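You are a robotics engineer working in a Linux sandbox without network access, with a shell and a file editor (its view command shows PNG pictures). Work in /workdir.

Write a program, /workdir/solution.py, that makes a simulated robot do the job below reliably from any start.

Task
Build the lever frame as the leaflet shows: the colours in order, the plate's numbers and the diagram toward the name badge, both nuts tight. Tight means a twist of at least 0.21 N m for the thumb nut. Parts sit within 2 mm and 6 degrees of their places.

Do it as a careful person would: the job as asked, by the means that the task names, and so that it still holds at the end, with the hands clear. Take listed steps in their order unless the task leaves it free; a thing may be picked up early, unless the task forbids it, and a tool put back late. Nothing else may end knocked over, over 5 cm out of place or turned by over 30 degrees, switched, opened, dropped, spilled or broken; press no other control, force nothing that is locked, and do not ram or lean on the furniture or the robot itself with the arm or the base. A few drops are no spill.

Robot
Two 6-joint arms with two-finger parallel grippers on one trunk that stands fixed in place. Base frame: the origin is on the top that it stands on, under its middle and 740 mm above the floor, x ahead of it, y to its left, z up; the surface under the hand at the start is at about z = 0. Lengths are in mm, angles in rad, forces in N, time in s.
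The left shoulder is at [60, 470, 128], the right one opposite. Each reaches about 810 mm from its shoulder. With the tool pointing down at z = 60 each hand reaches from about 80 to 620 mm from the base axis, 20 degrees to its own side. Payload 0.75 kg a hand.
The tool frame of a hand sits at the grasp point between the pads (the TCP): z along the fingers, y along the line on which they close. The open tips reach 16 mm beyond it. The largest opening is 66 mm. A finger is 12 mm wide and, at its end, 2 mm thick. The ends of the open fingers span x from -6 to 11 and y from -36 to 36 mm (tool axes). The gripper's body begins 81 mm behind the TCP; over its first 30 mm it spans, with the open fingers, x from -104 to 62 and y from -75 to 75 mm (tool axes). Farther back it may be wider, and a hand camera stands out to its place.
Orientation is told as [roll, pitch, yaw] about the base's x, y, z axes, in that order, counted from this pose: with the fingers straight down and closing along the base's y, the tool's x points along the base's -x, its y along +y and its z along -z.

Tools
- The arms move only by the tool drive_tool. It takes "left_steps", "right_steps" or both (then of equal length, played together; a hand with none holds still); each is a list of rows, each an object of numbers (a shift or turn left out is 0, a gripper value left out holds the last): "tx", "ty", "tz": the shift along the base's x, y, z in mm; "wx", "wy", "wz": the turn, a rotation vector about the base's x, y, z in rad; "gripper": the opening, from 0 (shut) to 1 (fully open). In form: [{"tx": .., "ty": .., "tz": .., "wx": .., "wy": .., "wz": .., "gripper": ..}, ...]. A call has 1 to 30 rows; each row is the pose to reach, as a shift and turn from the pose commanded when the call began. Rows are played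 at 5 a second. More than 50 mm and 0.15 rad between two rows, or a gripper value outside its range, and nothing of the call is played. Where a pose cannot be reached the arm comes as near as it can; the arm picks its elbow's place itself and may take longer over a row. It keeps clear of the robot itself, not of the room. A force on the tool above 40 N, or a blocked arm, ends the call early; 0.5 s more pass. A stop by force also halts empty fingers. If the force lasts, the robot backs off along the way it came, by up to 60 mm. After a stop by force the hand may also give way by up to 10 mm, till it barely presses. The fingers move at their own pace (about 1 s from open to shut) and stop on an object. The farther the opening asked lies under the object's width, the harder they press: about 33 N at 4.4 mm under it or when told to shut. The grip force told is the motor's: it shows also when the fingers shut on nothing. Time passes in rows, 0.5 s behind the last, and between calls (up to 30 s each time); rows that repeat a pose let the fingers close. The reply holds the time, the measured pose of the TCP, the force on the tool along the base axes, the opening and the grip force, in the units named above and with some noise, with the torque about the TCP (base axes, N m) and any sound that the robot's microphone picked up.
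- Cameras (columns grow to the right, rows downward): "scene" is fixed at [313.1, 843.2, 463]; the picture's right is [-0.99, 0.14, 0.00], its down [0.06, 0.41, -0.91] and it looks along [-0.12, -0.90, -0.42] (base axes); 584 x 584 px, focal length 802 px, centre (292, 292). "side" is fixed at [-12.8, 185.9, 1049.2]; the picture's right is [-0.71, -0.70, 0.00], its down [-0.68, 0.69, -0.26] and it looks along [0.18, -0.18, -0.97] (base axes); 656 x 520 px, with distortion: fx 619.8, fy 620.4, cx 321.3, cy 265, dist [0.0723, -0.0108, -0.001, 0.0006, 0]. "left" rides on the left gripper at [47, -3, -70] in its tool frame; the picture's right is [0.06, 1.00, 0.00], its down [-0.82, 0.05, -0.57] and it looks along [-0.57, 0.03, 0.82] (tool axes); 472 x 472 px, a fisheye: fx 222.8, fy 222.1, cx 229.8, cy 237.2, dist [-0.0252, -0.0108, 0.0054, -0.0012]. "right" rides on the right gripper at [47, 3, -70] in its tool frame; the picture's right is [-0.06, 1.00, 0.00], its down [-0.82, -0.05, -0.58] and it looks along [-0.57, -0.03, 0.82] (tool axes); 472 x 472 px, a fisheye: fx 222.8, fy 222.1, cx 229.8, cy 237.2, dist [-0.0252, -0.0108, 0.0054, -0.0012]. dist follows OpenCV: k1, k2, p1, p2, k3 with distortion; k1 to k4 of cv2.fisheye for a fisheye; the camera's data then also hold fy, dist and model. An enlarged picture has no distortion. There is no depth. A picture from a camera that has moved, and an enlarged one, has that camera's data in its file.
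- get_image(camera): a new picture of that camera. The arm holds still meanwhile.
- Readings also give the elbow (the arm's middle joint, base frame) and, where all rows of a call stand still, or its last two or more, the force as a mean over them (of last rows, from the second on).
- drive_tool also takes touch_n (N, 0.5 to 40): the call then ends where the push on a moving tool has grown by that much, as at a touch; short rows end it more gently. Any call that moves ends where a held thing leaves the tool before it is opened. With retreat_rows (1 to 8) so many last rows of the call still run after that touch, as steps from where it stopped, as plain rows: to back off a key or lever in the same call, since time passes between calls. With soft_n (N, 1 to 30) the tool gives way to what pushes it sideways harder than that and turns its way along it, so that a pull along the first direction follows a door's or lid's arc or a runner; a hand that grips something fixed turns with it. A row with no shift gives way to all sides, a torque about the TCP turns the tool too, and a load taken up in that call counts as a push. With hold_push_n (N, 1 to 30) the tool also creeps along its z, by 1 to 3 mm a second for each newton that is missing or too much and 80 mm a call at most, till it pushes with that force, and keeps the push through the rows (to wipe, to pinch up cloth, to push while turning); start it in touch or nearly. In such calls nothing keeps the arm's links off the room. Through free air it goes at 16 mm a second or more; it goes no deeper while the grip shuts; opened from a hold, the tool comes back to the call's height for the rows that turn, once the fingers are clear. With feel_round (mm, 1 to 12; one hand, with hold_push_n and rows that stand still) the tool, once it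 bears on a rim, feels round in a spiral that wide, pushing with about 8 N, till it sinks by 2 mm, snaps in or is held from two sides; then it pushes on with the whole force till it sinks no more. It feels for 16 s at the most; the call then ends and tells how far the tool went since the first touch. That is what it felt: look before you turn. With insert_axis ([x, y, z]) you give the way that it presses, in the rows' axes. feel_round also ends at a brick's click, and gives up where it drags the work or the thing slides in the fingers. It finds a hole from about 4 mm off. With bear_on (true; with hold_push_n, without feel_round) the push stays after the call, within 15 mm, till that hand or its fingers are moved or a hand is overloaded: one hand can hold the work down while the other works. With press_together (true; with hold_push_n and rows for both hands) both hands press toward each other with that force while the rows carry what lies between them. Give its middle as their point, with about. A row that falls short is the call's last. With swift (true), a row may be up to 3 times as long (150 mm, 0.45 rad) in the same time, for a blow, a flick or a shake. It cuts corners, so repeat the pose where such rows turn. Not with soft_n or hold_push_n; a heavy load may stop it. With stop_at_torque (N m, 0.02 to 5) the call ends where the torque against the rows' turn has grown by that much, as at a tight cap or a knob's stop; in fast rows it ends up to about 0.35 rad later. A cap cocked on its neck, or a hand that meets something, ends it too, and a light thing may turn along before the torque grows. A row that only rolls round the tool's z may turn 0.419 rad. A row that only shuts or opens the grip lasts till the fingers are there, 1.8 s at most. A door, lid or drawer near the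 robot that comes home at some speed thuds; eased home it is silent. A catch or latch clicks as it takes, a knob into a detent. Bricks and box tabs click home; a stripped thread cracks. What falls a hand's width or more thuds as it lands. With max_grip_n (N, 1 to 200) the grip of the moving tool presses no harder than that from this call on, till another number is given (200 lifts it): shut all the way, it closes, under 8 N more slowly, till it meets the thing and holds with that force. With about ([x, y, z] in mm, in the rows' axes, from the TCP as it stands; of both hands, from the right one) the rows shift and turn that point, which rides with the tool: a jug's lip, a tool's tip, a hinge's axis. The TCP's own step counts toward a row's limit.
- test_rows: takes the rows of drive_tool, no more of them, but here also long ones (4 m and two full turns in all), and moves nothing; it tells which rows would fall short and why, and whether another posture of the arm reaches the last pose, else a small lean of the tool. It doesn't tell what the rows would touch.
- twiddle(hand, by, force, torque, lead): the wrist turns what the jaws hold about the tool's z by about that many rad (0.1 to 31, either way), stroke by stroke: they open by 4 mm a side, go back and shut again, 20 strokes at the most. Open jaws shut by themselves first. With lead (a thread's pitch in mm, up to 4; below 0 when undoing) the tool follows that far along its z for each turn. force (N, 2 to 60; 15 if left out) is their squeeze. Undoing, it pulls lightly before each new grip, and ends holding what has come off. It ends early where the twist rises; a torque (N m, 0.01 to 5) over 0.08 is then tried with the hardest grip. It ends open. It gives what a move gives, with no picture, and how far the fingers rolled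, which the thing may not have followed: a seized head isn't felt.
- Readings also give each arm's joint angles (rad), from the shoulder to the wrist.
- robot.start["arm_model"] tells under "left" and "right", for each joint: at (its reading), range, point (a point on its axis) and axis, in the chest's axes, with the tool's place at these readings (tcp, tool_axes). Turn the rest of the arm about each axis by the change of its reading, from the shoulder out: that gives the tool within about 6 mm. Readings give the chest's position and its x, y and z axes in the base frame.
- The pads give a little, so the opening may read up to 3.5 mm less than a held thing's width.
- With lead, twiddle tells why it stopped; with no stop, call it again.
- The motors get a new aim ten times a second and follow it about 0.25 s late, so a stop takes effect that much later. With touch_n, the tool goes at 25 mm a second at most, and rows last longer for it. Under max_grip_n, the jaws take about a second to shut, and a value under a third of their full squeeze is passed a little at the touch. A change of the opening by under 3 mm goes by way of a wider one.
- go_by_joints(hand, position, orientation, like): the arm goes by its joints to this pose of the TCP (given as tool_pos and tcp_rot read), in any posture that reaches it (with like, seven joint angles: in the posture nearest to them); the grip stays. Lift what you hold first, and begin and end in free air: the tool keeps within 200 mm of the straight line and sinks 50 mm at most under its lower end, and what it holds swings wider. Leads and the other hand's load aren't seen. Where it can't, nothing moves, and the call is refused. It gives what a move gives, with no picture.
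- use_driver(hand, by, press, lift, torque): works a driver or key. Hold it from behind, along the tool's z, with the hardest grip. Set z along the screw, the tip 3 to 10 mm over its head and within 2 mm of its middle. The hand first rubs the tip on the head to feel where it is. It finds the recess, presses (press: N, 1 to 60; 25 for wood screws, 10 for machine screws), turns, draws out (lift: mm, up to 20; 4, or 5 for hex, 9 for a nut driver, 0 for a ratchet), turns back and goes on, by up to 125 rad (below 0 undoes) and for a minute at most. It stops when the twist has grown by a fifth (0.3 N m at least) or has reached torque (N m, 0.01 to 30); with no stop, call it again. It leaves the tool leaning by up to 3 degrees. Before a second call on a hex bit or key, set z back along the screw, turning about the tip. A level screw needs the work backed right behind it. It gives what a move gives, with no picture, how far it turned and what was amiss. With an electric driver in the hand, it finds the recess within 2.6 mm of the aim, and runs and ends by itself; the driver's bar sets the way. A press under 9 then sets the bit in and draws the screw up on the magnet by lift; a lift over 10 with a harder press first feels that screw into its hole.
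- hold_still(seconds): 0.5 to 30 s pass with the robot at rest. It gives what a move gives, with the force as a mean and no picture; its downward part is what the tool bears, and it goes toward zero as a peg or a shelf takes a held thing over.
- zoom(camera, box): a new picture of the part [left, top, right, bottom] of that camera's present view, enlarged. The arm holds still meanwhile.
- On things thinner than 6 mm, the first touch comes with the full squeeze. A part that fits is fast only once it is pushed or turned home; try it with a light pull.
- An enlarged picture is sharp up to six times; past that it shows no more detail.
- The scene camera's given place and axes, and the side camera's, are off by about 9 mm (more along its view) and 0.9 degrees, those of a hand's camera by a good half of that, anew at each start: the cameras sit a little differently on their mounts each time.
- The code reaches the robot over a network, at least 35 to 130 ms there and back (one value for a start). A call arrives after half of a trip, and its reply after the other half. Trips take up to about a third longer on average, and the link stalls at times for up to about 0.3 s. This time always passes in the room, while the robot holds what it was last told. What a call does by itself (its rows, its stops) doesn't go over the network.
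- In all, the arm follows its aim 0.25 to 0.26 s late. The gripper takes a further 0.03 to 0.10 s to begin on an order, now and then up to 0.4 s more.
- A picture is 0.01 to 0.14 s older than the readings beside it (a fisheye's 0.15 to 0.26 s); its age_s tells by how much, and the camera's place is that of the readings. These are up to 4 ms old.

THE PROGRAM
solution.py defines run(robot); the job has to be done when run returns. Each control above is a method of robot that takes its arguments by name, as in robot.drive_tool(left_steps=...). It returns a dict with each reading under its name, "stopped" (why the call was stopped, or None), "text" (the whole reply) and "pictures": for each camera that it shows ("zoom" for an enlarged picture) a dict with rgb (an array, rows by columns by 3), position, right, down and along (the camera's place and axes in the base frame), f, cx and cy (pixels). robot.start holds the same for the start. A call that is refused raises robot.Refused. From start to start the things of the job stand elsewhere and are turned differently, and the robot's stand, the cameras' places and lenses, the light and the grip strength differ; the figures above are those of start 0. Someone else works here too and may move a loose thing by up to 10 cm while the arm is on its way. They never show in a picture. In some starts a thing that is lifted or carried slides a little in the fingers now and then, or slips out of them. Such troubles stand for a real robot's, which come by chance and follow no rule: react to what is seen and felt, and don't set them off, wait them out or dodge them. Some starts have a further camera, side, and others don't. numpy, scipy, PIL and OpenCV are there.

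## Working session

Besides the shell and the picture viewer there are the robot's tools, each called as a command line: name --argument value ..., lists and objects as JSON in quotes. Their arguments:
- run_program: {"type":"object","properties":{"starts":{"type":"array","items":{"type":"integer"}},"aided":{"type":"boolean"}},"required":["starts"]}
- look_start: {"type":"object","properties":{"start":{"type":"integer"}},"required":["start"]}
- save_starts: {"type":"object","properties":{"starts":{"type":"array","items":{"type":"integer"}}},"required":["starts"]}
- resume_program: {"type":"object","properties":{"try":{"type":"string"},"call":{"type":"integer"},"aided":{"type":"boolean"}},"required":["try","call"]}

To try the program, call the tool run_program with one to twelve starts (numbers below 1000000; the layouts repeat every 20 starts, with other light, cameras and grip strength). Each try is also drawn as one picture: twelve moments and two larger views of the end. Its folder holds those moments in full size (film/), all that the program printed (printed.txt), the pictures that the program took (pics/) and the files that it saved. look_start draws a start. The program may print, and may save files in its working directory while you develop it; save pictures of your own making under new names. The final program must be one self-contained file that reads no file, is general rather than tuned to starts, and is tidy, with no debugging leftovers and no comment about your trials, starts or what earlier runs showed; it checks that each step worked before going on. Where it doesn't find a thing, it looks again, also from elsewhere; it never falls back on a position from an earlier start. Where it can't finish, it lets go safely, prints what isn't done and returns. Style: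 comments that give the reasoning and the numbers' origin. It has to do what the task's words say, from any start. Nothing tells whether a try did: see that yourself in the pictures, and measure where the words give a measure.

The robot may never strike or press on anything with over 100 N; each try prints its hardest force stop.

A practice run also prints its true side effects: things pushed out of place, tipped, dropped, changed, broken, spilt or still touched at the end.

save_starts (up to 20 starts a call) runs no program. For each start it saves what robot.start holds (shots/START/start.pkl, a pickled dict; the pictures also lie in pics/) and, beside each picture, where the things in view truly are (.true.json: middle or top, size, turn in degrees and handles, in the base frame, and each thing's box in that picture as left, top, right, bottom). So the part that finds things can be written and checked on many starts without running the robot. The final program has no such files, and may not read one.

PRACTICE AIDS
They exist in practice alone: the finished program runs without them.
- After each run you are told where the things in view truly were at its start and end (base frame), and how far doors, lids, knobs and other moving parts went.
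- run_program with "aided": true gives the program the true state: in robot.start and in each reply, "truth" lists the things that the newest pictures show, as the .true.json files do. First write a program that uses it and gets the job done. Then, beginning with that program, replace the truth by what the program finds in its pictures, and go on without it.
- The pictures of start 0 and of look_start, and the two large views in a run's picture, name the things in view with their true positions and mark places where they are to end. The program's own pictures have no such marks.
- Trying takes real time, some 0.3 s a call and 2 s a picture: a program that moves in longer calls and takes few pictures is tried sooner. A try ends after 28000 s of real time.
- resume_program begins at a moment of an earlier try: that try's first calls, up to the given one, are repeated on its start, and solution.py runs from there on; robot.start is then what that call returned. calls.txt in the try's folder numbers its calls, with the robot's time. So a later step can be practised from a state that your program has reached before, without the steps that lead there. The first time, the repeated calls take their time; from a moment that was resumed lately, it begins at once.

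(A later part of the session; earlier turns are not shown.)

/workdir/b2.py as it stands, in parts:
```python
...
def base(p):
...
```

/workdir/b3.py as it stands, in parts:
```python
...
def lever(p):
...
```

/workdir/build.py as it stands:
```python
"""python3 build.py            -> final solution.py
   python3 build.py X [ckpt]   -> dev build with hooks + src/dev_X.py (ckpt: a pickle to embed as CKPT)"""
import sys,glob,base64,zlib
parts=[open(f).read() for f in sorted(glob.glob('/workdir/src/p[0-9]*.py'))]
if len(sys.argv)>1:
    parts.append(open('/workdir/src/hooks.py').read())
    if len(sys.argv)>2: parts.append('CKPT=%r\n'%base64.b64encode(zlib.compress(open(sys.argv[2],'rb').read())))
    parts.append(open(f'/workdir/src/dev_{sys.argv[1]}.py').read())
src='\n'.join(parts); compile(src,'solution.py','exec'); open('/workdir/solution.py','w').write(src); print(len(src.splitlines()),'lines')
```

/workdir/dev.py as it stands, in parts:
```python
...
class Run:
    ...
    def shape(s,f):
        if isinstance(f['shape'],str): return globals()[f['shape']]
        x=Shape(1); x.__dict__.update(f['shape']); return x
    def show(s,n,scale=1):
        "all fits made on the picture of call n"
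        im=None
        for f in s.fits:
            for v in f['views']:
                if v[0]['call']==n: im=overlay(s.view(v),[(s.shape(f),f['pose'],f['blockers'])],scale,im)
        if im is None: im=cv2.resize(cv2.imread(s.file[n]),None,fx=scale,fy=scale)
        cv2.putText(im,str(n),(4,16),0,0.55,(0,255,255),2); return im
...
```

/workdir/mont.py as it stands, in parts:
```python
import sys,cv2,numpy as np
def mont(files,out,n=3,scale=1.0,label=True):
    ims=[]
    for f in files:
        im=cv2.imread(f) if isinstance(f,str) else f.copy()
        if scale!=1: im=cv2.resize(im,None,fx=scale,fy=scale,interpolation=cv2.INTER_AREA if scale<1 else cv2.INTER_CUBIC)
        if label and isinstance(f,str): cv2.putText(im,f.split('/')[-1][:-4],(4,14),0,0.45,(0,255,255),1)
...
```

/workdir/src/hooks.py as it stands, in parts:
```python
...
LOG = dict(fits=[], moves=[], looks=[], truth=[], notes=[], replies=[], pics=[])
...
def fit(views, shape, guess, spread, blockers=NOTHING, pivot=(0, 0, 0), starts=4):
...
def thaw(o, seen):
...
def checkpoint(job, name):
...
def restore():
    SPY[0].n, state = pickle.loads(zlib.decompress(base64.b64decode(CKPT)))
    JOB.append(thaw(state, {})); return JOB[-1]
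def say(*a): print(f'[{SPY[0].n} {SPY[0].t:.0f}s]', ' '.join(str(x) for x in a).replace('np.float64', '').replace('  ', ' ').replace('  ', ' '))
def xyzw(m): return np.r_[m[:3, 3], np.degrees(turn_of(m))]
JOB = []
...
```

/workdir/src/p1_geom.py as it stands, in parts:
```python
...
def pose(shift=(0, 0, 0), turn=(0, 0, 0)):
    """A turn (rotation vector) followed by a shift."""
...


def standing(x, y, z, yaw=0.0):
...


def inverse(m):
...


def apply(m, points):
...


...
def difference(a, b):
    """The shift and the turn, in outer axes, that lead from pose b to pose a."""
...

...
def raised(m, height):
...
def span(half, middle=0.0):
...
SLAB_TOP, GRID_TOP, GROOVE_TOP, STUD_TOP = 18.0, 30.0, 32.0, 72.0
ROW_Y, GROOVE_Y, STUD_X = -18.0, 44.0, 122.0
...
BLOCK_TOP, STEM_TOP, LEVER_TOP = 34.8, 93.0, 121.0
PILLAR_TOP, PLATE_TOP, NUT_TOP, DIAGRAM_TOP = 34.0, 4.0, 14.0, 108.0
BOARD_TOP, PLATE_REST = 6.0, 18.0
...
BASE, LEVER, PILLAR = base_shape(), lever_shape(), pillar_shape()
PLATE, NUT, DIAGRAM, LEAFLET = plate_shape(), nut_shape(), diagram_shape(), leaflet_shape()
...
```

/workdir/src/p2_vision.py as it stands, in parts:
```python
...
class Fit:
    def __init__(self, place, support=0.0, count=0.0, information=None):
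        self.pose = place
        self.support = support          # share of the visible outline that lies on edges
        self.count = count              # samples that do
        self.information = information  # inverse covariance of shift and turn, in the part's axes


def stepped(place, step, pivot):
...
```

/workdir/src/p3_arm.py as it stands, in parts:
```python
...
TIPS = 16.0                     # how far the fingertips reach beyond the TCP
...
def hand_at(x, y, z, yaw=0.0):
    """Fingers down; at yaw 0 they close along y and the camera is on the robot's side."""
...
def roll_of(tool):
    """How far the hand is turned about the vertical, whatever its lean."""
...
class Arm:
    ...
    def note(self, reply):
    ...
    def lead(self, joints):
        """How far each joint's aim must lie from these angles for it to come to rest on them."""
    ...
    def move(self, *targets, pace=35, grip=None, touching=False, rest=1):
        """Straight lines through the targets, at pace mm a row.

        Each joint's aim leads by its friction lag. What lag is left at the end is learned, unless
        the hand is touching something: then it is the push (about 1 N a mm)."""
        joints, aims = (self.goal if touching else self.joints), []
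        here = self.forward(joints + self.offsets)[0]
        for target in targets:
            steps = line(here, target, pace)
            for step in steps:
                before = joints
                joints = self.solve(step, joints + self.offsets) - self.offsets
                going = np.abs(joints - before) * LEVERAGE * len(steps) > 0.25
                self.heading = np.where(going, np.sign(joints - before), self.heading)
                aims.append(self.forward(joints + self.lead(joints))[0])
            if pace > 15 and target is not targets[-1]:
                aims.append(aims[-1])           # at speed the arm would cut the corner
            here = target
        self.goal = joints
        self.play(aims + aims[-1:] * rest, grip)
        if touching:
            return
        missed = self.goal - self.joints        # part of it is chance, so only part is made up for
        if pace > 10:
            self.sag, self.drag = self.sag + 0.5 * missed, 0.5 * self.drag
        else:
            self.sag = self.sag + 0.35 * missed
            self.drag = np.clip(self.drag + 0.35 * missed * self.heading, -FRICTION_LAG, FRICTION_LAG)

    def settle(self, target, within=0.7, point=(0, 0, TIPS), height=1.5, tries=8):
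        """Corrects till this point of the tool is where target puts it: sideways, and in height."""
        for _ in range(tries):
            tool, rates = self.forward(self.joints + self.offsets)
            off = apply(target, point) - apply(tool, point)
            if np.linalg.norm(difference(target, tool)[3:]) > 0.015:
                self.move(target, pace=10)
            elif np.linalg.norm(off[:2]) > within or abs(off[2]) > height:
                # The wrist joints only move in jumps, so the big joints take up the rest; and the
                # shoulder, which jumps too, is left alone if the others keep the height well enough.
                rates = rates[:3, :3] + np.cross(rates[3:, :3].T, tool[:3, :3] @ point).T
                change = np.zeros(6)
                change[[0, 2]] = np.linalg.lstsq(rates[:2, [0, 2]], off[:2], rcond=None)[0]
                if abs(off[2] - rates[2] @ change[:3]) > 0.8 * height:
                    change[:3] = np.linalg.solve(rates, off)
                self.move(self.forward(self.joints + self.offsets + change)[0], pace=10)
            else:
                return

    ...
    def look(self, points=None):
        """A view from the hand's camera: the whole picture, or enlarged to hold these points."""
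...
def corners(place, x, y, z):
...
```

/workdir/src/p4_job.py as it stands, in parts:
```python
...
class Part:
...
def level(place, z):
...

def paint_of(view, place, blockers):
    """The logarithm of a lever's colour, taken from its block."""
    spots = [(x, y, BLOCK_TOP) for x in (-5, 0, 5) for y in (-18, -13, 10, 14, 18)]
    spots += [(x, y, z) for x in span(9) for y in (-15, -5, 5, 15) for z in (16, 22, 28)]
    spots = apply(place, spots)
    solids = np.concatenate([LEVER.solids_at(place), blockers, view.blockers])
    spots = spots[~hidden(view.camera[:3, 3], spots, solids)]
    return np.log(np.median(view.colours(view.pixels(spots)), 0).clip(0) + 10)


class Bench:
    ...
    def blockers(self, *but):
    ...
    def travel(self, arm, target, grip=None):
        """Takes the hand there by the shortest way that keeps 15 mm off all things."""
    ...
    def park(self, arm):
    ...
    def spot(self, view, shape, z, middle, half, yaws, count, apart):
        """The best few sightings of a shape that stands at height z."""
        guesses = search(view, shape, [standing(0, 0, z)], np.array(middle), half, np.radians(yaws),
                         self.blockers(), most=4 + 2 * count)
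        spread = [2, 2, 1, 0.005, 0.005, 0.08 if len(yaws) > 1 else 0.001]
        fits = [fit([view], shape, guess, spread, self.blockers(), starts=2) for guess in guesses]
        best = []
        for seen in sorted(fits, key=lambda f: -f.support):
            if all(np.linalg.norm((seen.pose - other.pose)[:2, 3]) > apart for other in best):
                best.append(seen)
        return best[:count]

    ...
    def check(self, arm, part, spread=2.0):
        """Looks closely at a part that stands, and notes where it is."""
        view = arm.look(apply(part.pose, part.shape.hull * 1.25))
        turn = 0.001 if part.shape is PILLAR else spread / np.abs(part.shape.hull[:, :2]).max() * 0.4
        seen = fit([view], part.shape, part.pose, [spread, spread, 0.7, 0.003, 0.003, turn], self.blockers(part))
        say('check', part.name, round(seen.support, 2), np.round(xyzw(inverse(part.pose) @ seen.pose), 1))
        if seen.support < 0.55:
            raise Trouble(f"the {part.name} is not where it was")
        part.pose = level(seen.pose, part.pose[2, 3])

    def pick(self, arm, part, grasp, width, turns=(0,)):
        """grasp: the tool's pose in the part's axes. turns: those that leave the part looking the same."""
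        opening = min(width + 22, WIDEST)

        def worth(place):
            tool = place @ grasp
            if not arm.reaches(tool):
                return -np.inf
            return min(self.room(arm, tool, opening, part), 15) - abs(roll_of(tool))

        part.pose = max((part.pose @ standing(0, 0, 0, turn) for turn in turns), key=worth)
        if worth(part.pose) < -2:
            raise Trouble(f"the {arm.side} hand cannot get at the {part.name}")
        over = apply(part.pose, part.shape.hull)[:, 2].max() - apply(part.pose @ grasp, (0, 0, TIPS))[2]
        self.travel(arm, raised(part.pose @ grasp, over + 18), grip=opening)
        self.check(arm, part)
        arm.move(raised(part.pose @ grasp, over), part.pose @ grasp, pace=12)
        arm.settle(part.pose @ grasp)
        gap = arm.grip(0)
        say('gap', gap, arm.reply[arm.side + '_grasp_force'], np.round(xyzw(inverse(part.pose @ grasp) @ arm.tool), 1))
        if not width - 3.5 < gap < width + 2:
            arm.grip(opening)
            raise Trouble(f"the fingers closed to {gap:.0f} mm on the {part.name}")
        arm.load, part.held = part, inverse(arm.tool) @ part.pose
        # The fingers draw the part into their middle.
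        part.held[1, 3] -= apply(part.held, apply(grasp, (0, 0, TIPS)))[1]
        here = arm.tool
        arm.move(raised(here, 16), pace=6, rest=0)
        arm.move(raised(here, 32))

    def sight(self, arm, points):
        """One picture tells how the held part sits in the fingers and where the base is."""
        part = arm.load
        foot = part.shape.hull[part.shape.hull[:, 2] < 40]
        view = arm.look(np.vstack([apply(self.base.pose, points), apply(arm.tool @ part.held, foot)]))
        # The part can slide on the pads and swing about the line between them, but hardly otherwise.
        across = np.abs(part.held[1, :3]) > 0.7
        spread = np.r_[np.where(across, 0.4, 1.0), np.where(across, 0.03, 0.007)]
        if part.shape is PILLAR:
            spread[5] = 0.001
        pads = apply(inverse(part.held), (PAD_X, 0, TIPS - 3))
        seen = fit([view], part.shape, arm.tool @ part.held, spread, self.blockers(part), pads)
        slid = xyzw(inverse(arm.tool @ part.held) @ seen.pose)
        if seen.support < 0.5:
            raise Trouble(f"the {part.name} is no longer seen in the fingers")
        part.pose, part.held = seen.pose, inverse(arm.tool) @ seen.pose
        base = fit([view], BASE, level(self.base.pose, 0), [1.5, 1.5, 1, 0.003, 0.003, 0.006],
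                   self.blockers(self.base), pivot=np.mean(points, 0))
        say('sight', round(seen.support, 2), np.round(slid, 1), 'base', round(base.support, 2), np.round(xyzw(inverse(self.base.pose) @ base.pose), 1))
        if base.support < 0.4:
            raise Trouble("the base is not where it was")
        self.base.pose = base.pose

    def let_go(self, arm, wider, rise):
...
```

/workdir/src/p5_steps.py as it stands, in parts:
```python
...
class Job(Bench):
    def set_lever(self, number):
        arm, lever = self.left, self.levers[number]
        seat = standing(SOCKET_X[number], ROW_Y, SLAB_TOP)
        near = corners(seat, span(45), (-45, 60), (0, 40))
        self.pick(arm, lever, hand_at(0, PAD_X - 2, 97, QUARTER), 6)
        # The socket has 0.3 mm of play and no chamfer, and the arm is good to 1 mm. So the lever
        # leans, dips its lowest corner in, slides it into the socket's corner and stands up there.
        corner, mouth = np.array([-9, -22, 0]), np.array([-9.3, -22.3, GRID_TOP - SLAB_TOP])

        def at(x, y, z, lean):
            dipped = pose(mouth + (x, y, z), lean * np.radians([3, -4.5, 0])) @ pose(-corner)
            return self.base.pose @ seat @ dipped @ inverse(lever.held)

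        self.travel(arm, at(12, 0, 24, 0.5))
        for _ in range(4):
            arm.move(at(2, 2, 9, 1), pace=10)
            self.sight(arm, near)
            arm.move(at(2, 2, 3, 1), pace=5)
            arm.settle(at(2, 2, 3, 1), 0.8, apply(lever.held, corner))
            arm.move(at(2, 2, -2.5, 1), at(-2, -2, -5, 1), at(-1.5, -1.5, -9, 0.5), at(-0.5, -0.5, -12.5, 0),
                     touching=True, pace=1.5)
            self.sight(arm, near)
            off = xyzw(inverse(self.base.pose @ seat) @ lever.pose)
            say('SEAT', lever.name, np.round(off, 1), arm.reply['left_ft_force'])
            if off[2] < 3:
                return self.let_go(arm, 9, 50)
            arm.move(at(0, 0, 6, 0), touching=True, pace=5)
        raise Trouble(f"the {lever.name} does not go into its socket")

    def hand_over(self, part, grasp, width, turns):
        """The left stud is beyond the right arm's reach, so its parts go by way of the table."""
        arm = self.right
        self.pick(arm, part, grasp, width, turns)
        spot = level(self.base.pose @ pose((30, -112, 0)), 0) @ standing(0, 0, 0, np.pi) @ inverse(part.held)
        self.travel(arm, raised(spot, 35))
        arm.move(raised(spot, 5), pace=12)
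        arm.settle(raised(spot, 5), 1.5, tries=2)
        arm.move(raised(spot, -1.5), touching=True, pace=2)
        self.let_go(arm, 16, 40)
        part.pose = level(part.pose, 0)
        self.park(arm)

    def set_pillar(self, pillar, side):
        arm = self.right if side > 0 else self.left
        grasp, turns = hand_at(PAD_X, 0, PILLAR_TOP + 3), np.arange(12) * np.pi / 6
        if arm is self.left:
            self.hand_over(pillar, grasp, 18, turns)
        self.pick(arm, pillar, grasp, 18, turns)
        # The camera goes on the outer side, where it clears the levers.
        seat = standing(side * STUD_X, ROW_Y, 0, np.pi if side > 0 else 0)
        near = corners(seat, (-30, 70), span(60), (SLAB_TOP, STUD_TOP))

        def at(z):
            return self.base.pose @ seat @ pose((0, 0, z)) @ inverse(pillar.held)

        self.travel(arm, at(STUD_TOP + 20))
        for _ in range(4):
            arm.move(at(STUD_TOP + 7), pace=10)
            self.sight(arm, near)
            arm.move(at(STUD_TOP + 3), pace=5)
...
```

```bash
cd /workdir && python3 - <<'E'
p='src/p3_arm.py'; s=open(p).read()
s=s.replace("def settle(self, target, within=0.7, point=(0, 0, TIPS), height=1.5, tries=8):","def settle(self, target, within=0.7, point=(0, 0, TIPS), height=1.5, turn=0.015, tries=8):")
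s=s.replace("if np.linalg.norm(difference(target, tool)[3:]) > 0.015:","if np.abs(difference(target, tool)[3:]).max() > turn:")
s=s.replace("self.sag = self.sag + 0.35 * missed\n            self.drag = np.clip(self.drag + 0.35 * missed","self.sag = self.sag + 0.4 * missed\n            self.drag = np.clip(self.drag + 0.4 * missed")
open(p,'w').write(s)
p='src/p4_job.py'; s=open(p).read()
s=s.replace("""        view = arm.look(apply(part.pose, part.shape.hull * 1.25))
""","""        view = arm.look(surroundings(part.shape.hull, part.pose))
""")
s=s.replace("""def paint_of(""","""def surroundings(points, place):
    \"\"\"A box round a part's points. Enlarged more than this, rounded edges are too broad to find.\"\"\"
    low, high = points.min(0), points.max(0)
    x, y = ((min(low[i] - 8, -24), max(high[i] + 8, 24)) for i in (0, 1))
    return corners(place, x, y, (low[2], high[2]))


def paint_of(""")
old=s[s.index("        foot = part.shape.hull"):s.index("        # The part can slide")]
s=s.replace(old,"""        close = arm.look(surroundings(part.shape.hull[part.shape.hull[:, 2] < 40], arm.tool @ part.held))
        wide = arm.look()
""")
s=s.replace("seen = fit([view], part.shape, arm.tool @ part.held, spread, self.blockers(part), pads)","seen = fit([close], part.shape, arm.tool @ part.held, spread, self.blockers(part), pads)")
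s=s.replace("base = fit([view], BASE, level(self.base.pose, 0), [1.5, 1.5, 1, 0.003, 0.003, 0.006],\n                   self.blockers(self.base), pivot=np.mean(points, 0))","base = fit([close, wide], BASE, level(self.base.pose, 0), [1.5, 1.5, 1, 0.003, 0.003, 0.006],\n                   self.blockers(self.base), pivot=apply(inverse(self.base.pose), part.pose[:3, 3]) * [1, 1, 0])")
s=s.replace("def sight(self, arm, points):","def sight(self, arm):").replace('"""One picture tells how','"""Tells how')
s=s.replace("opening, part), 15) - abs(roll_of(tool))","opening, part), 12) - 3 * abs(roll_of(tool))").replace("if worth(part.pose) < -2:","if worth(part.pose) < -8:")
open(p,'w').write(s)
p='src/p5_steps.py'; s=open(p).read()
s=s.replace("self.sight(arm, near)","self.sight(arm)")
s=s.replace("        near = corners(seat, span(45), (-45, 60), (0, 40))\n","").replace("        near = corners(seat, (-30, 70), span(60), (SLAB_TOP, STUD_TOP))\n","")
s=s.replace("arm.settle(raised(spot, 5), 1.5, tries=2)","arm.settle(raised(spot, 5), 2, tries=2)")
s+='''
    def set_plate(self):
        arm, plate = self.right, self.plate
        # Held off its middle, so that the camera comes down beyond the last lever.
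        self.pick(arm, plate, hand_at(55, 0, TIPS - 2, np.pi), 50)
        seat = standing(0, ROW_Y, 0)

        def at(z, y=0):
            return self.base.pose @ seat @ pose((0, y, z)) @ inverse(plate.held)

        def off():
            return np.round(xyzw(inverse(self.base.pose @ seat) @ arm.tool @ plate.held), 1)

        top = SLAB_TOP + LEVER_TOP
        self.travel(arm, at(top + 22, 2))
        self.sight(arm)
        arm.move(at(top + 9, 2), pace=10)
        self.sight(arm)
        arm.settle(at(top + 6, 2), 0.6, plate.held[:3, 3], turn=0.006)
        say('over', off())
        arm.move(at(top - 12, 2), touching=True, pace=2)
        self.sight(arm)
        say('PLATE', off(), arm.reply['right_ft_force'])
        arm.move(at(top - 35, 1), at(STUD_TOP + 8), touching=True, pace=4)
        self.sight(arm)
        say('PLATE', off(), arm.reply['right_ft_force'])
        arm.settle(at(STUD_TOP + 4), 0.5, plate.held[:3, 3], turn=0.005)
        say('over', off())
        arm.move(at(STUD_TOP - 8), touching=True, pace=1.5)
        self.sight(arm)
        say('PLATE', off(), arm.reply['right_ft_force'])
        arm.move(at(SLAB_TOP + PILLAR_TOP - 1), touching=True, pace=2)
        self.sight(arm)
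        say('PLATE', off(), arm.reply['right_ft_force'])
        self.let_go(arm, 12, 95)
        self.park(arm)
'''
open(p,'w').write(s)
s=open('src/hooks.py').read()
s=s.replace("    JOB.append(thaw(state, {})); return JOB[-1]","""    job = thaw(state, {}); JOB.append(job)
    for a in (job.left, job.right):
        if not hasattr(a, 'drag'): a.drag = np.zeros(6); h = a.heading; a.heading = 0 * h; s = a.sag; a.sag = 0 * s; a.sag = s - a.lead(a.joints); a.heading = h
    return job""")
open('src/hooks.py','w').write(s)
E
cat > src/dev_b.py <<'E'
def experiment(robot):
    job = restore(); job.set_plate(); checkpoint(job, 'plate')
E
python3 build.py b runs/014_start17/ck_pillars.pkl
```

```text
1268 lines
```

resume_program --try "014_start17" --call 225 --aided true

```text
start 17: the program ran to its end; ended at 418 s after 34 calls; force stops 0; side effects: none; picture: runs/018_start17/film.png
truly, at the start (base frame, mm): lever frame base middle [275.0, 68.0, 36.0], turned -84.0 degrees; yellow signal lever middle [323.0, 330.0, 67.0], turned -90.0 degrees; red signal lever middle [237.0, 386.0, 67.0], turned -90.0 degrees; blue signal lever middle [323.0, 274.0, 67.0], turned -90.0 degrees; black signal lever middle [237.0, 330.0, 67.0], turned -90.0 degrees; brown signal lever middle [323.0, 386.0, 67.0], turned -90.0 degrees; white signal lever middle [237.0, 274.0, 67.0], turned -90.0 degrees; slotted plate middle [276.0, -288.0, 21.0], turned -90.0 degrees; spacer pillar middle [195.0, -173.0, 23.0], turned -90.0 degrees; spacer pillar middle [195.0, -223.0, 23.0], turned -90.0 degrees; track diagram middle [366.0, -287.0, 60.0], turned -90.0 degrees; thumb nut middle [199.0, -328.0, 13.0], turned 90.0 degrees; thumb nut middle [199.0,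 -393.0, 13.0], turned 90.0 degrees; lever frame leaflet middle [489.0, 49.0, 133.0], turned -90.0 degrees; lever board middle [280.0, 330.0, 7.0], turned -90.0 degrees; fittings board middle [280.0, -288.0, 10.0], turned -90.0 degrees
truly, at the end (base frame, mm): lever frame base middle [275.0, 68.0, 36.0], turned -84.0 degrees; yellow signal lever middle [249.0, 141.0, 79.0], turned -84.0 degrees; red signal lever middle [253.0, 111.0, 79.0], turned -84.0 degrees; blue signal lever middle [256.0, 82.0, 79.0], turned -84.0 degrees; black signal lever middle [259.0, 52.0, 79.0], turned -84.0 degrees; brown signal lever middle [261.0, 22.0, 79.0], turned -84.0 degrees; white signal lever middle [265.0, -8.0, 79.0], turned -84.0 degrees; slotted plate middle [256.0, 66.0, 55.0], turned -84.0 degrees; spacer pillar middle [244.0, 188.0, 35.0], turned 137.0 degrees; spacer pillar middle [269.0, -55.0, 35.0], turned 5.0 degrees; track diagram middle [365.0, -287.0, 60.0], turned -90.0 degrees; thumb nut middle [199.0, -328.0, 13.0], turned 90.0 degrees; thumb nut middle [199.0, -393.0, 13.0], turned 90.0 degrees; fittings board middle [280.0, -288.0, 10.0], turned -90.0 degrees; lever board middle [280.0, 331.0, 7.0], turned -90.0 degrees; lever frame leaflet middle [489.0, 48.0, 133.0], turned -90.0 degrees
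[227 377s] check plate 0.89 [-0.1 -0.5 1.6 -0. 0. -0.1]
[232 384s] gap 49.7 24.0 [-0.5 0.6 -0.9 -0.3 0.2 0. ]
[237 390s] sight 0.86 [-1.4 0.4 1.1 -0.1 -0.2 -0.2] base 0.92 [ 0.1 0.6 -0.1 0. -0.1 -0.1]
[240 392s] sight 0.85 [-0. 0. -0.1 -0.1 -0. -0. ] base 0.94 [-0.3 0.1 -0.1 -0. -0. -0.1]
[240 392s] over [ -0.2 1.7 145.1 0. 0.1 -0.3]
[243 395s] sight 0.84 [-0. 0. 0.1 -0.1 -0. -0. ] base 0.95 [ 0.2 -0.3 0.3 0. 0. 0.1]
[243 395s] PLATE [ -1. 1.9 129. -0. 0.2 -0.1] [2.1, 6.1, -0.2]
[246 399s] sight 0.82 [-0. 0.1 0.1 -0.2 -0.1 -0. ] base 0.92 [ 0. 0.1 -0.4 -0.1 0. 0. ]
[246 399s] PLATE [ 1.2 -1. 80.1 0.2 0.1 -0. ] [1.0, 1.3, 0.4]
[249 403s] over [ 0.2 0.3 76.3 0.2 -0. 0.1]
[252 405s] sight 0.75 [ 0.1 -0. -0.7 -0.2 -0.5 0.1] base 0.97 [-0.2 -0.1 0.2 -0. -0. -0. ]
[252 405s] PLATE [ 1.1 -0.6 64.5 0.1 -0.4 0.1] [-0.5, 0.7, -0.1]
[255 408s] sight 0.72 [ 0. 0. -0.4 -0.1 -0.4 -0. ] base 0.96 [ 0.1 0.1 -0.1 -0. 0. -0. ]
[255 408s] PLATE [ 0.9 -0.8 58.7 0.3 0. 0. ] [-0.6, -0.4, 13.4]
checkpoint plate call 259 t 417.8
calls 259 time 417.8 real 62
```

```bash
cd /workdir && python3 - <<'E'
from dev import *
r=Run('018_start17')
last=None
for n,tr in r.truth:
    p=[(t['centre'],t['yaw'],t['tilt'],t['foot_top_z']) for t in tr if t['name']=='slotted plate']
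    if p!=last: print(n,p); last=p
for n,name,k,o in r.replies[-9:]: print(n,name,o['right_tool_pos'],o['right_ft_force'],o['right_ft_torque'],o['right_finger_gap'])
mont([r.show(n) for n in (227,239,240,242,251,252,254,255)],'v/a.png',4); print('ok')
E
ls runs/018_start17/film
```

```text
0 [([275.0, -288.0, 21.0], -90.0, 0, [18.0, 23.0])]
233 [([274.0, -288.0, 37.0], -90.0, 0, [34.0, 40.0])]
234 [([275.0, -288.0, 52.0], -90.0, 0, [50.0, 55.0])]
235 [([260.0, 70.0, 163.0], -85.0, 0, [160.0, 166.0])]
238 [([259.0, 67.0, 146.0], -85.0, 0, [144.0, 149.0])]
239 [([259.0, 67.0, 147.0], -85.0, 0, [144.0, 149.0])]
241 [([259.0, 68.0, 130.0], -84.0, 0, [128.0, 133.0])]
244 [([256.0, 65.0, 81.0], -84.0, 0, [79.0, 84.0])]
245 [([256.0, 65.0, 81.0], -84.0, 0, [78.0, 84.0])]
247 [([256.0, 66.0, 77.0], -84.0, 0, [74.0, 79.0])]
248 [([257.0, 66.0, 76.0], -84.0, 0, [73.0, 79.0])]
249 [([257.0, 65.0, 77.0], -84.0, 1, [75.0, 80.0])]
250 [([256.0, 65.0, 66.0], -84.0, 1, [62.0, 70.0])]
253 [([256.0, 66.0, 60.0], -84.0, 1, [57.0, 63.0])]
256 [([256.0, 66.0, 55.0], -84.0, 0, [53.0, 58.0])]
247 drive_tool [262.6, 12.7, 88.0] [-0.9, -2.8, -1.5] [-0.13, 0.02, 0.0] 49.7
248 drive_tool [263.3, 12.7, 87.2] [2.8, 4.4, -1.6] [-0.02, -0.04, 0.02] 49.7
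249 drive_tool [263.2, 11.8, 88.9] [1.7, 5.2, -2.7] [-0.03, -0.04, 0.01] 49.7
250 drive_tool [262.5, 12.4, 77.6] [-0.5, 0.7, -0.1] [-0.13, -0.03, 0.03] 49.7
253 drive_tool [262.0, 12.1, 71.4] [-0.6, -0.4, 13.4] [-0.21, 0.02, -0.03] 49.7
256 drive_tool [262.7, 11.5, 66.2] [-0.3, 0.1, 1.2] [-0.06, -0.01, 0.02] 61.4
257 drive_tool [263.2, 11.6, 160.9] [-2.4, -5.9, -1.3] [0.06, -0.02, 0.01] 61.4
258 drive_tool [294.6, -299.1, 226.6] [2.1, 1.9, 0.6] [0.03, -0.13, 0.05] 61.4
259 hold_still [294.4, -299.2, 226.5] [3.2, 1.7, 0.6] [0.04, -0.09, -0.02] 61.4
ok
00_0s.png
01_27s.png
02_47s.png
03_76s.png
04_101s.png
05_123s.png
06_160s.png
07_193s.png
08_241s.png
09_300s.png
10_352s.png
11_418s.png
```

View /workdir/v/a.png

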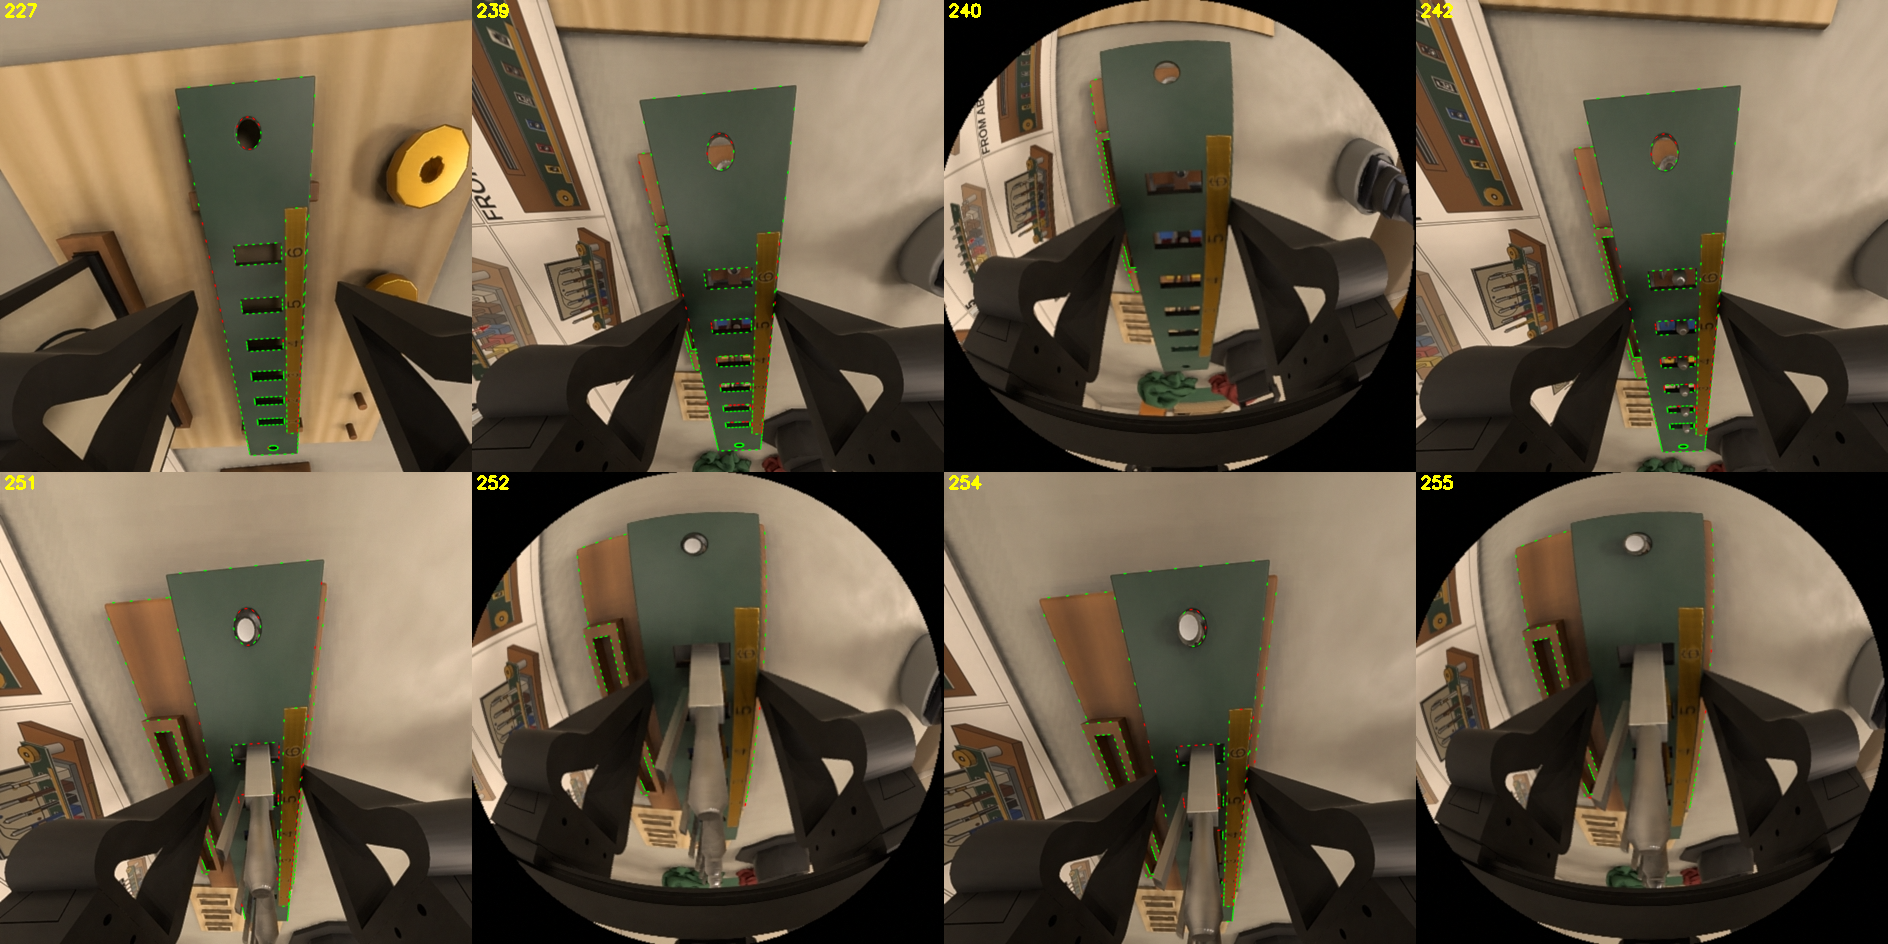

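```bash
cd /workdir && head -3 runs/018_start17/calls.txt; tail -3 runs/018_start17/calls.txt
```

```text
1 1.1 s hold_still
2 1.2 s get_image
3 2.4 s hold_still
257 412.2 s drive_tool
258 416.6 s drive_tool
259 417.8 s hold_still
```

```bash
cd /workdir && sed -i 's/PILLAR_TOP, PLATE_TOP, NUT_TOP, DIAGRAM_TOP = 34.0, 4.0, 14.0, 108.0/PILLAR_TOP, PLATE_TOP, NUT_TOP, DIAGRAM_TOP = 34.5, 5.0, 14.0, 108.0/' src/p1_geom.py && cat > src/dev_c.py <<'E'
def tr(name):
    return [(t['centre'], t['yaw'], t['tilt']) for t in LOG['truth'][-1][1] if t['name'] == name]
def experiment(robot):
    job = restore(); arm = job.right; nut = max(job.nuts, key=lambda p: p.pose[1, 3])
    job.pick(arm, nut, hand_at(0, 0, TIPS + 4), 29, np.arange(12) * np.pi / 6)
    seat = standing(STUD_X, ROW_Y, 0, np.pi)
    def at(z, turn=0): return job.base.pose @ seat @ standing(0, 0, z, turn) @ inverse(nut.held)
    def off(): return np.round(xyzw(inverse(job.base.pose @ seat) @ arm.tool @ nut.held), 1)
    job.travel(arm, at(STUD_TOP + 22)); job.sight(arm); arm.move(at(STUD_TOP + 7), pace=10); job.sight(arm)
    arm.settle(at(STUD_TOP + 3), .5, nut.held[:3, 3]); say('over', off(), xyzw(nut.held))
    checkpoint(job, 'overnut')
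    arm.move(at(STUD_TOP - 4), touching=True, pace=1); say('on', off(), arm.reply['right_ft_force'], tr('thumb nut'))
    for by in (1.0, 3.0, 6.0):
        t = robot.t; r = robot.twiddle(hand='right', by=by, lead=1.25); arm.note(r)
        say(round(robot.t - t, 1), 's', off(), tr('thumb nut'), tr('lever frame base'), tr('white signal lever')); print(r['stopped'], [l for l in r['text'].splitlines() if not l.startswith(('left', 'chest', 'right_joint', 'right_elbow'))])
        arm.look(); arm.look(surroundings(NUT.hull, job.base.pose @ seat @ pose((0, 0, 66))))
E
python3 build.py c runs/018_start17/ck_plate.pkl
```

```text
1282 lines
```

resume_program --try "018_start17" --call 259 --aided true

```text
start 17: the program ran to its end; ended at 420 s after 2 calls; force stops 0; side effects: none; picture: runs/019_start17/film.png
truly, at the start (base frame, mm): lever frame base middle [275.0, 68.0, 36.0], turned -84.0 degrees; yellow signal lever middle [323.0, 330.0, 67.0], turned -90.0 degrees; red signal lever middle [237.0, 386.0, 67.0], turned -90.0 degrees; blue signal lever middle [323.0, 274.0, 67.0], turned -90.0 degrees; black signal lever middle [237.0, 330.0, 67.0], turned -90.0 degrees; brown signal lever middle [323.0, 386.0, 67.0], turned -90.0 degrees; white signal lever middle [237.0, 274.0, 67.0], turned -90.0 degrees; slotted plate middle [276.0, -288.0, 21.0], turned -90.0 degrees; spacer pillar middle [195.0, -173.0, 23.0], turned -90.0 degrees; spacer pillar middle [195.0, -223.0, 23.0], turned -90.0 degrees; track diagram middle [366.0, -287.0, 60.0], turned -90.0 degrees; thumb nut middle [199.0, -328.0, 13.0], turned 90.0 degrees; thumb nut middle [199.0, -393.0, 13.0], turned 90.0 degrees; lever frame leaflet middle [489.0, 49.0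, 133.0], turned -90.0 degrees; lever board middle [280.0, 330.0, 7.0], turned -90.0 degrees; fittings board middle [280.0, -288.0, 10.0], turned -90.0 degrees
truly, at the end (base frame, mm): lever frame base middle [275.0, 68.0, 36.0], turned -84.0 degrees; yellow signal lever middle [249.0, 141.0, 79.0], turned -84.0 degrees; red signal lever middle [253.0, 111.0, 79.0], turned -84.0 degrees; blue signal lever middle [256.0, 82.0, 79.0], turned -84.0 degrees; black signal lever middle [259.0, 52.0, 79.0], turned -84.0 degrees; brown signal lever middle [261.0, 22.0, 79.0], turned -84.0 degrees; white signal lever middle [265.0, -8.0, 79.0], turned -84.0 degrees; slotted plate middle [256.0, 66.0, 55.0], turned -84.0 degrees; spacer pillar middle [244.0, 188.0, 35.0], turned 137.0 degrees; spacer pillar middle [269.0, -55.0, 35.0], turned 5.0 degrees; track diagram middle [365.0, -287.0, 60.0], turned -90.0 degrees; thumb nut middle [199.0, -328.0, 13.0], turned 90.0 degrees; thumb nut middle [199.0, -393.0, 13.0], turned 90.0 degrees; fittings board middle [280.0, -288.0, 10.0], turned -90.0 degrees; lever board middle [280.0, 331.0, 7.0], turned -90.0 degrees; lever frame leaflet middle [489.0, 48.0, 133.0], turned -90.0 degrees
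[261 420s] check nut 0.08 [-0.9 -4.6 0. -0. 0. 0.6]
Traceback (most recent call last):
  File "solution.py", line 1271, in experiment
    job.pick(arm, nut, hand_at(0, 0, TIPS + 4), 29, np.arange(12) * np.pi / 6)
    ~~~~~~~~^^^^^^^^^^^^^^^^^^^^^^^^^^^^^^^^^^^^^^^^^^^^^^^^^^^^^^^^^^^^^^^^^^
  File "solution.py", line 1016, in pick
    self.check(arm, part)
    ~~~~~~~~~~^^^^^^^^^^^
  File "solution.py", line 998, in check
    raise Trouble(f"the {part.name} is not where it was")
<run_path>.Trouble: the nut is not where it was
calls 261 time 420.3 real 4
```

```bash
cd /workdir && head -12 runs/014_start17/printed.txt | cut -c1-250; python3 - <<'E'
from dev import *
r=Run('019_start17'); r2=Run('014_start17')
n=[l['n'] for l in r2.looks if l['side']=='right' and l['n']<40][-1]
mont([r.show(261),r2.show(n)],'v/a.png',2); print('ok')
E
```

```text
[26 47s] survey 1.4936008297771732
[27 47s] paint [[159, 117, 27], [133, 43, 30], [67, 68, 74], [56, 49, 40], [97, 61, 34], [198, 178, 151]] [(0.93), (0.84), (0.83), (0.79), (0.78), (0.76)]
[29 50s] diagram [([364.0, -288.0, 7.0, -90.0], (0.78))]
[29 50s] plate [([275.0, -288.0, 19.0, -90.0], (0.86))]
[29 50s] pillar [([195.0, -224.0, 5.0, -0.0], (0.83)), ([194.0, -174.0, 6.0, -0.0], (0.83))]
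[29 50s] nut [([266.0, -164.0, 5.0, 9.0], (0.93)), ([287.0, -164.0, 5.0, 0.0], (0.88))]
[33 58s] check yellow lever 0.88 [-1. 0.3 0.3 -0.2 -0. -1.3]
[41 68s] gap 5.3 23.9 [ 1.6 1.3 2.7 -0.3 0.4 0.1]
[46 77s] sight 0.91 [-0.8 0.8 -0.6 0.3 0.2 -0.3] base 0.96 [-0.2 0.2 0.1 0.1 0.2 0.1]
[49 83s] sight 0.89 [ 0.4 0.1 0.1 0. -0.3 -0.1] base 0.94 [ 0.2 0.1 0.3 -0.1 -0.1 -0.1]
[49 83s] SEAT yellow lever [ 0. -0.1 -0.7 0.1 -0.2 0. ] [-1.4, 3.3, -2.2]
[53 90s] check red lever 0.94 [-0.5 0.4 -0.7 0.1 0. -0.4]
ok
```

```bash
cd /workdir && python3 - <<'E'
p='src/p2_vision.py'; s=open(p).read()
s=s.replace("""        self.information = information  # inverse covariance of shift and turn, in the part's axes
""","""        self.information = information  # inverse covariance of shift and turn, in the part's axes
        self.evidence = 2 * count - count / support if support else -np.inf     # these, less the others
""")
open(p,'w').write(s)
p='src/p4_job.py'; s=open(p).read()
s=s.replace("key=lambda f: -f.support):","key=lambda f: -f.evidence):")
open(p,'w').write(s)
s=open('src/dev_c.py').read()
s=s.replace("nut = max(job.nuts, key=lambda p: p.pose[1, 3])","""job.parts = [p for p in job.parts if p not in job.nuts]
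    job.travel(arm, hand_at(245, -290, 195)); S = job.spot(arm.look(), NUT, BOARD_TOP, (290, -285), (150, 150), [0, 10, 20], 2, 20); say([(xyzw(f.pose), f.support, f.count) for f in S])
    job.nuts = [Part('nut', NUT, level(f.pose, BOARD_TOP)) for f in S]; job.parts += job.nuts; nut = max(job.nuts, key=lambda p: p.pose[1, 3])""")
open('src/dev_c.py','w').write(s)
E
python3 build.py c runs/018_start17/ck_plate.pkl
```

```text
1285 lines
```

resume_program --try "018_start17" --call 259 --aided true

```text
start 17: the program ran to its end; ended at 524 s after 31 calls; force stops 0; side effects: lev plate is still touched; lev nut0 is still touched; picture: runs/020_start17/film.png
truly, at the start (base frame, mm): lever frame base middle [275.0, 68.0, 36.0], turned -84.0 degrees; yellow signal lever middle [323.0, 330.0, 67.0], turned -90.0 degrees; red signal lever middle [237.0, 386.0, 67.0], turned -90.0 degrees; blue signal lever middle [323.0, 274.0, 67.0], turned -90.0 degrees; black signal lever middle [237.0, 330.0, 67.0], turned -90.0 degrees; brown signal lever middle [323.0, 386.0, 67.0], turned -90.0 degrees; white signal lever middle [237.0, 274.0, 67.0], turned -90.0 degrees; slotted plate middle [276.0, -288.0, 21.0], turned -90.0 degrees; spacer pillar middle [195.0, -173.0, 23.0], turned -90.0 degrees; spacer pillar middle [195.0, -223.0, 23.0], turned -90.0 degrees; track diagram middle [366.0, -287.0, 60.0], turned -90.0 degrees; thumb nut middle [199.0, -328.0, 13.0], turned 90.0 degrees; thumb nut middle [199.0, -393.0, 13.0], turned 90.0 degrees; lever frame leaflet middle [489.0, 49.0, 133.0], turned -90.0 degrees; lever board middle [280.0, 330.0, 7.0], turned -90.0 degrees; fittings board middle [280.0, -288.0, 10.0], turned -90.0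 degrees
truly, at the end (base frame, mm): lever frame base middle [275.0, 68.0, 36.0], turned -84.0 degrees; yellow signal lever middle [249.0, 141.0, 79.0], turned -84.0 degrees; red signal lever middle [253.0, 111.0, 79.0], turned -84.0 degrees; blue signal lever middle [255.0, 81.0, 79.0], turned -84.0 degrees; black signal lever middle [259.0, 51.0, 79.0], turned -84.0 degrees; brown signal lever middle [261.0, 22.0, 79.0], turned -84.0 degrees; white signal lever middle [265.0, -8.0, 79.0], turned -84.0 degrees; slotted plate middle [256.0, 65.0, 61.0], turned -84.0 degrees; spacer pillar middle [244.0, 188.0, 35.0], turned 137.0 degrees; spacer pillar middle [269.0, -55.0, 35.0], turned 5.0 degrees; track diagram middle [365.0, -287.0, 60.0], turned -90.0 degrees; thumb nut middle [269.0, -55.0, 71.0], turned 30.0 degrees; thumb nut middle [199.0, -393.0, 13.0], turned 90.0 degrees; lever frame leaflet middle [489.0, 48.0, 133.0], turned -90.0 degrees; lever board middle [280.0, 331.0, 7.0], turned -90.0 degrees; fittings board middle [280.0, -288.0, 10.0], turned -90.0 degrees
[261 419s] [(array([ 197.75, -328.25, 6. , -0.02, -0.01, 20.07]), (0.8093621814476125), (78.32169409503474)), (array([ 198.14, -393.59, 6.18, 0. , -0.01, 19.04]), (0.8659896837331679), (69.83135266229786))]
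[263 422s] check nut 0.86 [ 0.5 0.8 0.9 -0.1 -0.2 -4.7]
[268 428s] gap 26.9 24.4 [-0.4 0.6 0. 0.4 0.2 0.9]
[273 435s] sight 0.61 [ 1.5 -0.1 0.4 -0.3 -0.4 0.6] base 0.89 [ 0.2 0.3 -0. 0.1 0.2 0.2]
[276 437s] sight 0.66 [-0. -0.1 0.3 -0.2 0.3 0.8] base 0.88 [ 0.2 -0.1 -0.3 -0. -0.1 -0. ]
[279 440s] over [ 0.4 -0.3 75.8 0.1 -0.4 -0.3] [ -1.19 -0.1 19.22 3.62 179.62 0.09]
checkpoint overnut call 280 t 441.3
[281 444s] on [-0.1 -0. 72.1 0. -0.3 -0. ] [-2.0, -1.8, 12.5] [([270.0, -57.0, 78.0], -154.0, 3), ([199.0, -393.0, 13.0], 90.0, 0)]
[282 450s] 6.4 s [ 0.7 0.8 58.4 -0.2 0.5 -56.7] [([269.0, -55.0, 72.0], 150.0, 0), ([199.0, -393.0, 13.0], 90.0, 0)] [([275.0, 68.0, 36.0], -84.0, 0)] [([266.0, -5.0, 79.0], -84.0, 4)]
None ['time: 450.0', 'right_tool_pos: [269.0, -54.0, 76.4]', 'right_tcp_rot: [-0.024, -0.005, 0.668]', 'right_ft_force: [-0.4, -0.1, 1.4]', 'right_mean force: [-1.25, -1.96, 3.52]', 'right_ft_torque: [-0.04, -0.01, 0.02]', 'right_finger_gap: 42.1', 'right_grasp_force: 0.0', 'fingers rolled: 0.995', 'strokes: 1']
[285 521s] 71.2 s [ -1.8 -8.6 54.2 -1.2 1.1 -152.2] [([269.0, -55.0, 71.0], 30.0, 0), ([199.0, -393.0, 13.0], 90.0, 0)] [([275.0, 68.0, 36.0], -84.0, 0)] [([265.0, -8.0, 79.0], -84.0, 0)]
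the grip shut on nothing ['time: 521.2', 'right_tool_pos: [279.2, -53.8, 72.1]', 'right_tcp_rot: [0.003, -0.023, -0.998]', 'right_ft_force: [1.4, 0.5, 1.3]', 'right_mean force: [1.35, 0.46, 2.83]', 'right_ft_torque: [0.05, -0.04, -0.14]', 'right_finger_gap: 42.2', 'right_grasp_force: 13.5', 'fingers rolled: 2.601', 'strokes: 4', 'stopped: the grip shut on nothing']
[288 524s] 2.4 s [ -2.1 -8.6 54.2 -1.4 1.1 -152.7] [([269.0, -55.0, 71.0], 30.0, 0), ([199.0, -393.0, 13.0], 90.0, 0)] [([275.0, 68.0, 36.0], -84.0, 0)] [([265.0, -8.0, 79.0], -84.0, 0)]
the jaws are shut, and hold nothing ['time: 523.6', 'right_tool_pos: [279.2, -54.1, 72.1]', 'right_tcp_rot: [0.002, -0.025, -1.007]', 'right_ft_force: [0.4, 0.1, 0.2]', 'right_mean force: [1.16, 0.74, 0.3]', 'right_ft_torque: [0.08, -0.12, -0.15]', 'right_finger_gap: 42.0', 'right_grasp_force: 15.1', 'fingers rolled: 0.0', 'strokes: 0', 'stopped: the jaws are shut, and hold nothing']
calls 290 time 523.6 real 189
```

```bash
cd /workdir && python3 - <<'E'
from dev import *
r=Run('020_start17')
last=None
for n,tr in r.truth:
    p=[(t['centre'],t['yaw'],t['tilt'],t['foot_top_z']) for t in tr if t['name']=='thumb nut'][:1]
    if p!=last: print(n,p); last=p
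mont([r.show(n,1.3) for n in (263,272,275,276,283,284)],'v/a.png',3); print('ok')
E
```

```text
0 [([199.0, -328.0, 13.0], 90.0, 0, [6.0, 20.0])]
268 [([200.0, -328.0, 13.0], 96.0, 0, [6.0, 20.0])]
269 [([200.0, -329.0, 28.0], 96.0, 1, [21.0, 36.0])]
270 [([201.0, -328.0, 45.0], 97.0, 0, [38.0, 52.0])]
271 [([272.0, -54.0, 99.0], -153.0, 1, [91.0, 106.0])]
274 [([271.0, -57.0, 84.0], -153.0, 0, [77.0, 92.0])]
275 [([271.0, -57.0, 84.0], -153.0, 0, [77.0, 91.0])]
277 [([270.0, -55.0, 80.0], -154.0, 0, [73.0, 87.0])]
278 [([271.0, -56.0, 80.0], -155.0, 1, [73.0, 88.0])]
279 [([270.0, -56.0, 81.0], -155.0, 1, [74.0, 88.0])]
280 [([270.0, -57.0, 81.0], -155.0, 1, [74.0, 89.0])]
281 [([270.0, -57.0, 78.0], -154.0, 3, [70.0, 86.0])]
282 [([269.0, -55.0, 72.0], 150.0, 0, [65.0, 79.0])]
285 [([269.0, -55.0, 71.0], 30.0, 0, [64.0, 78.0])]
ok
```

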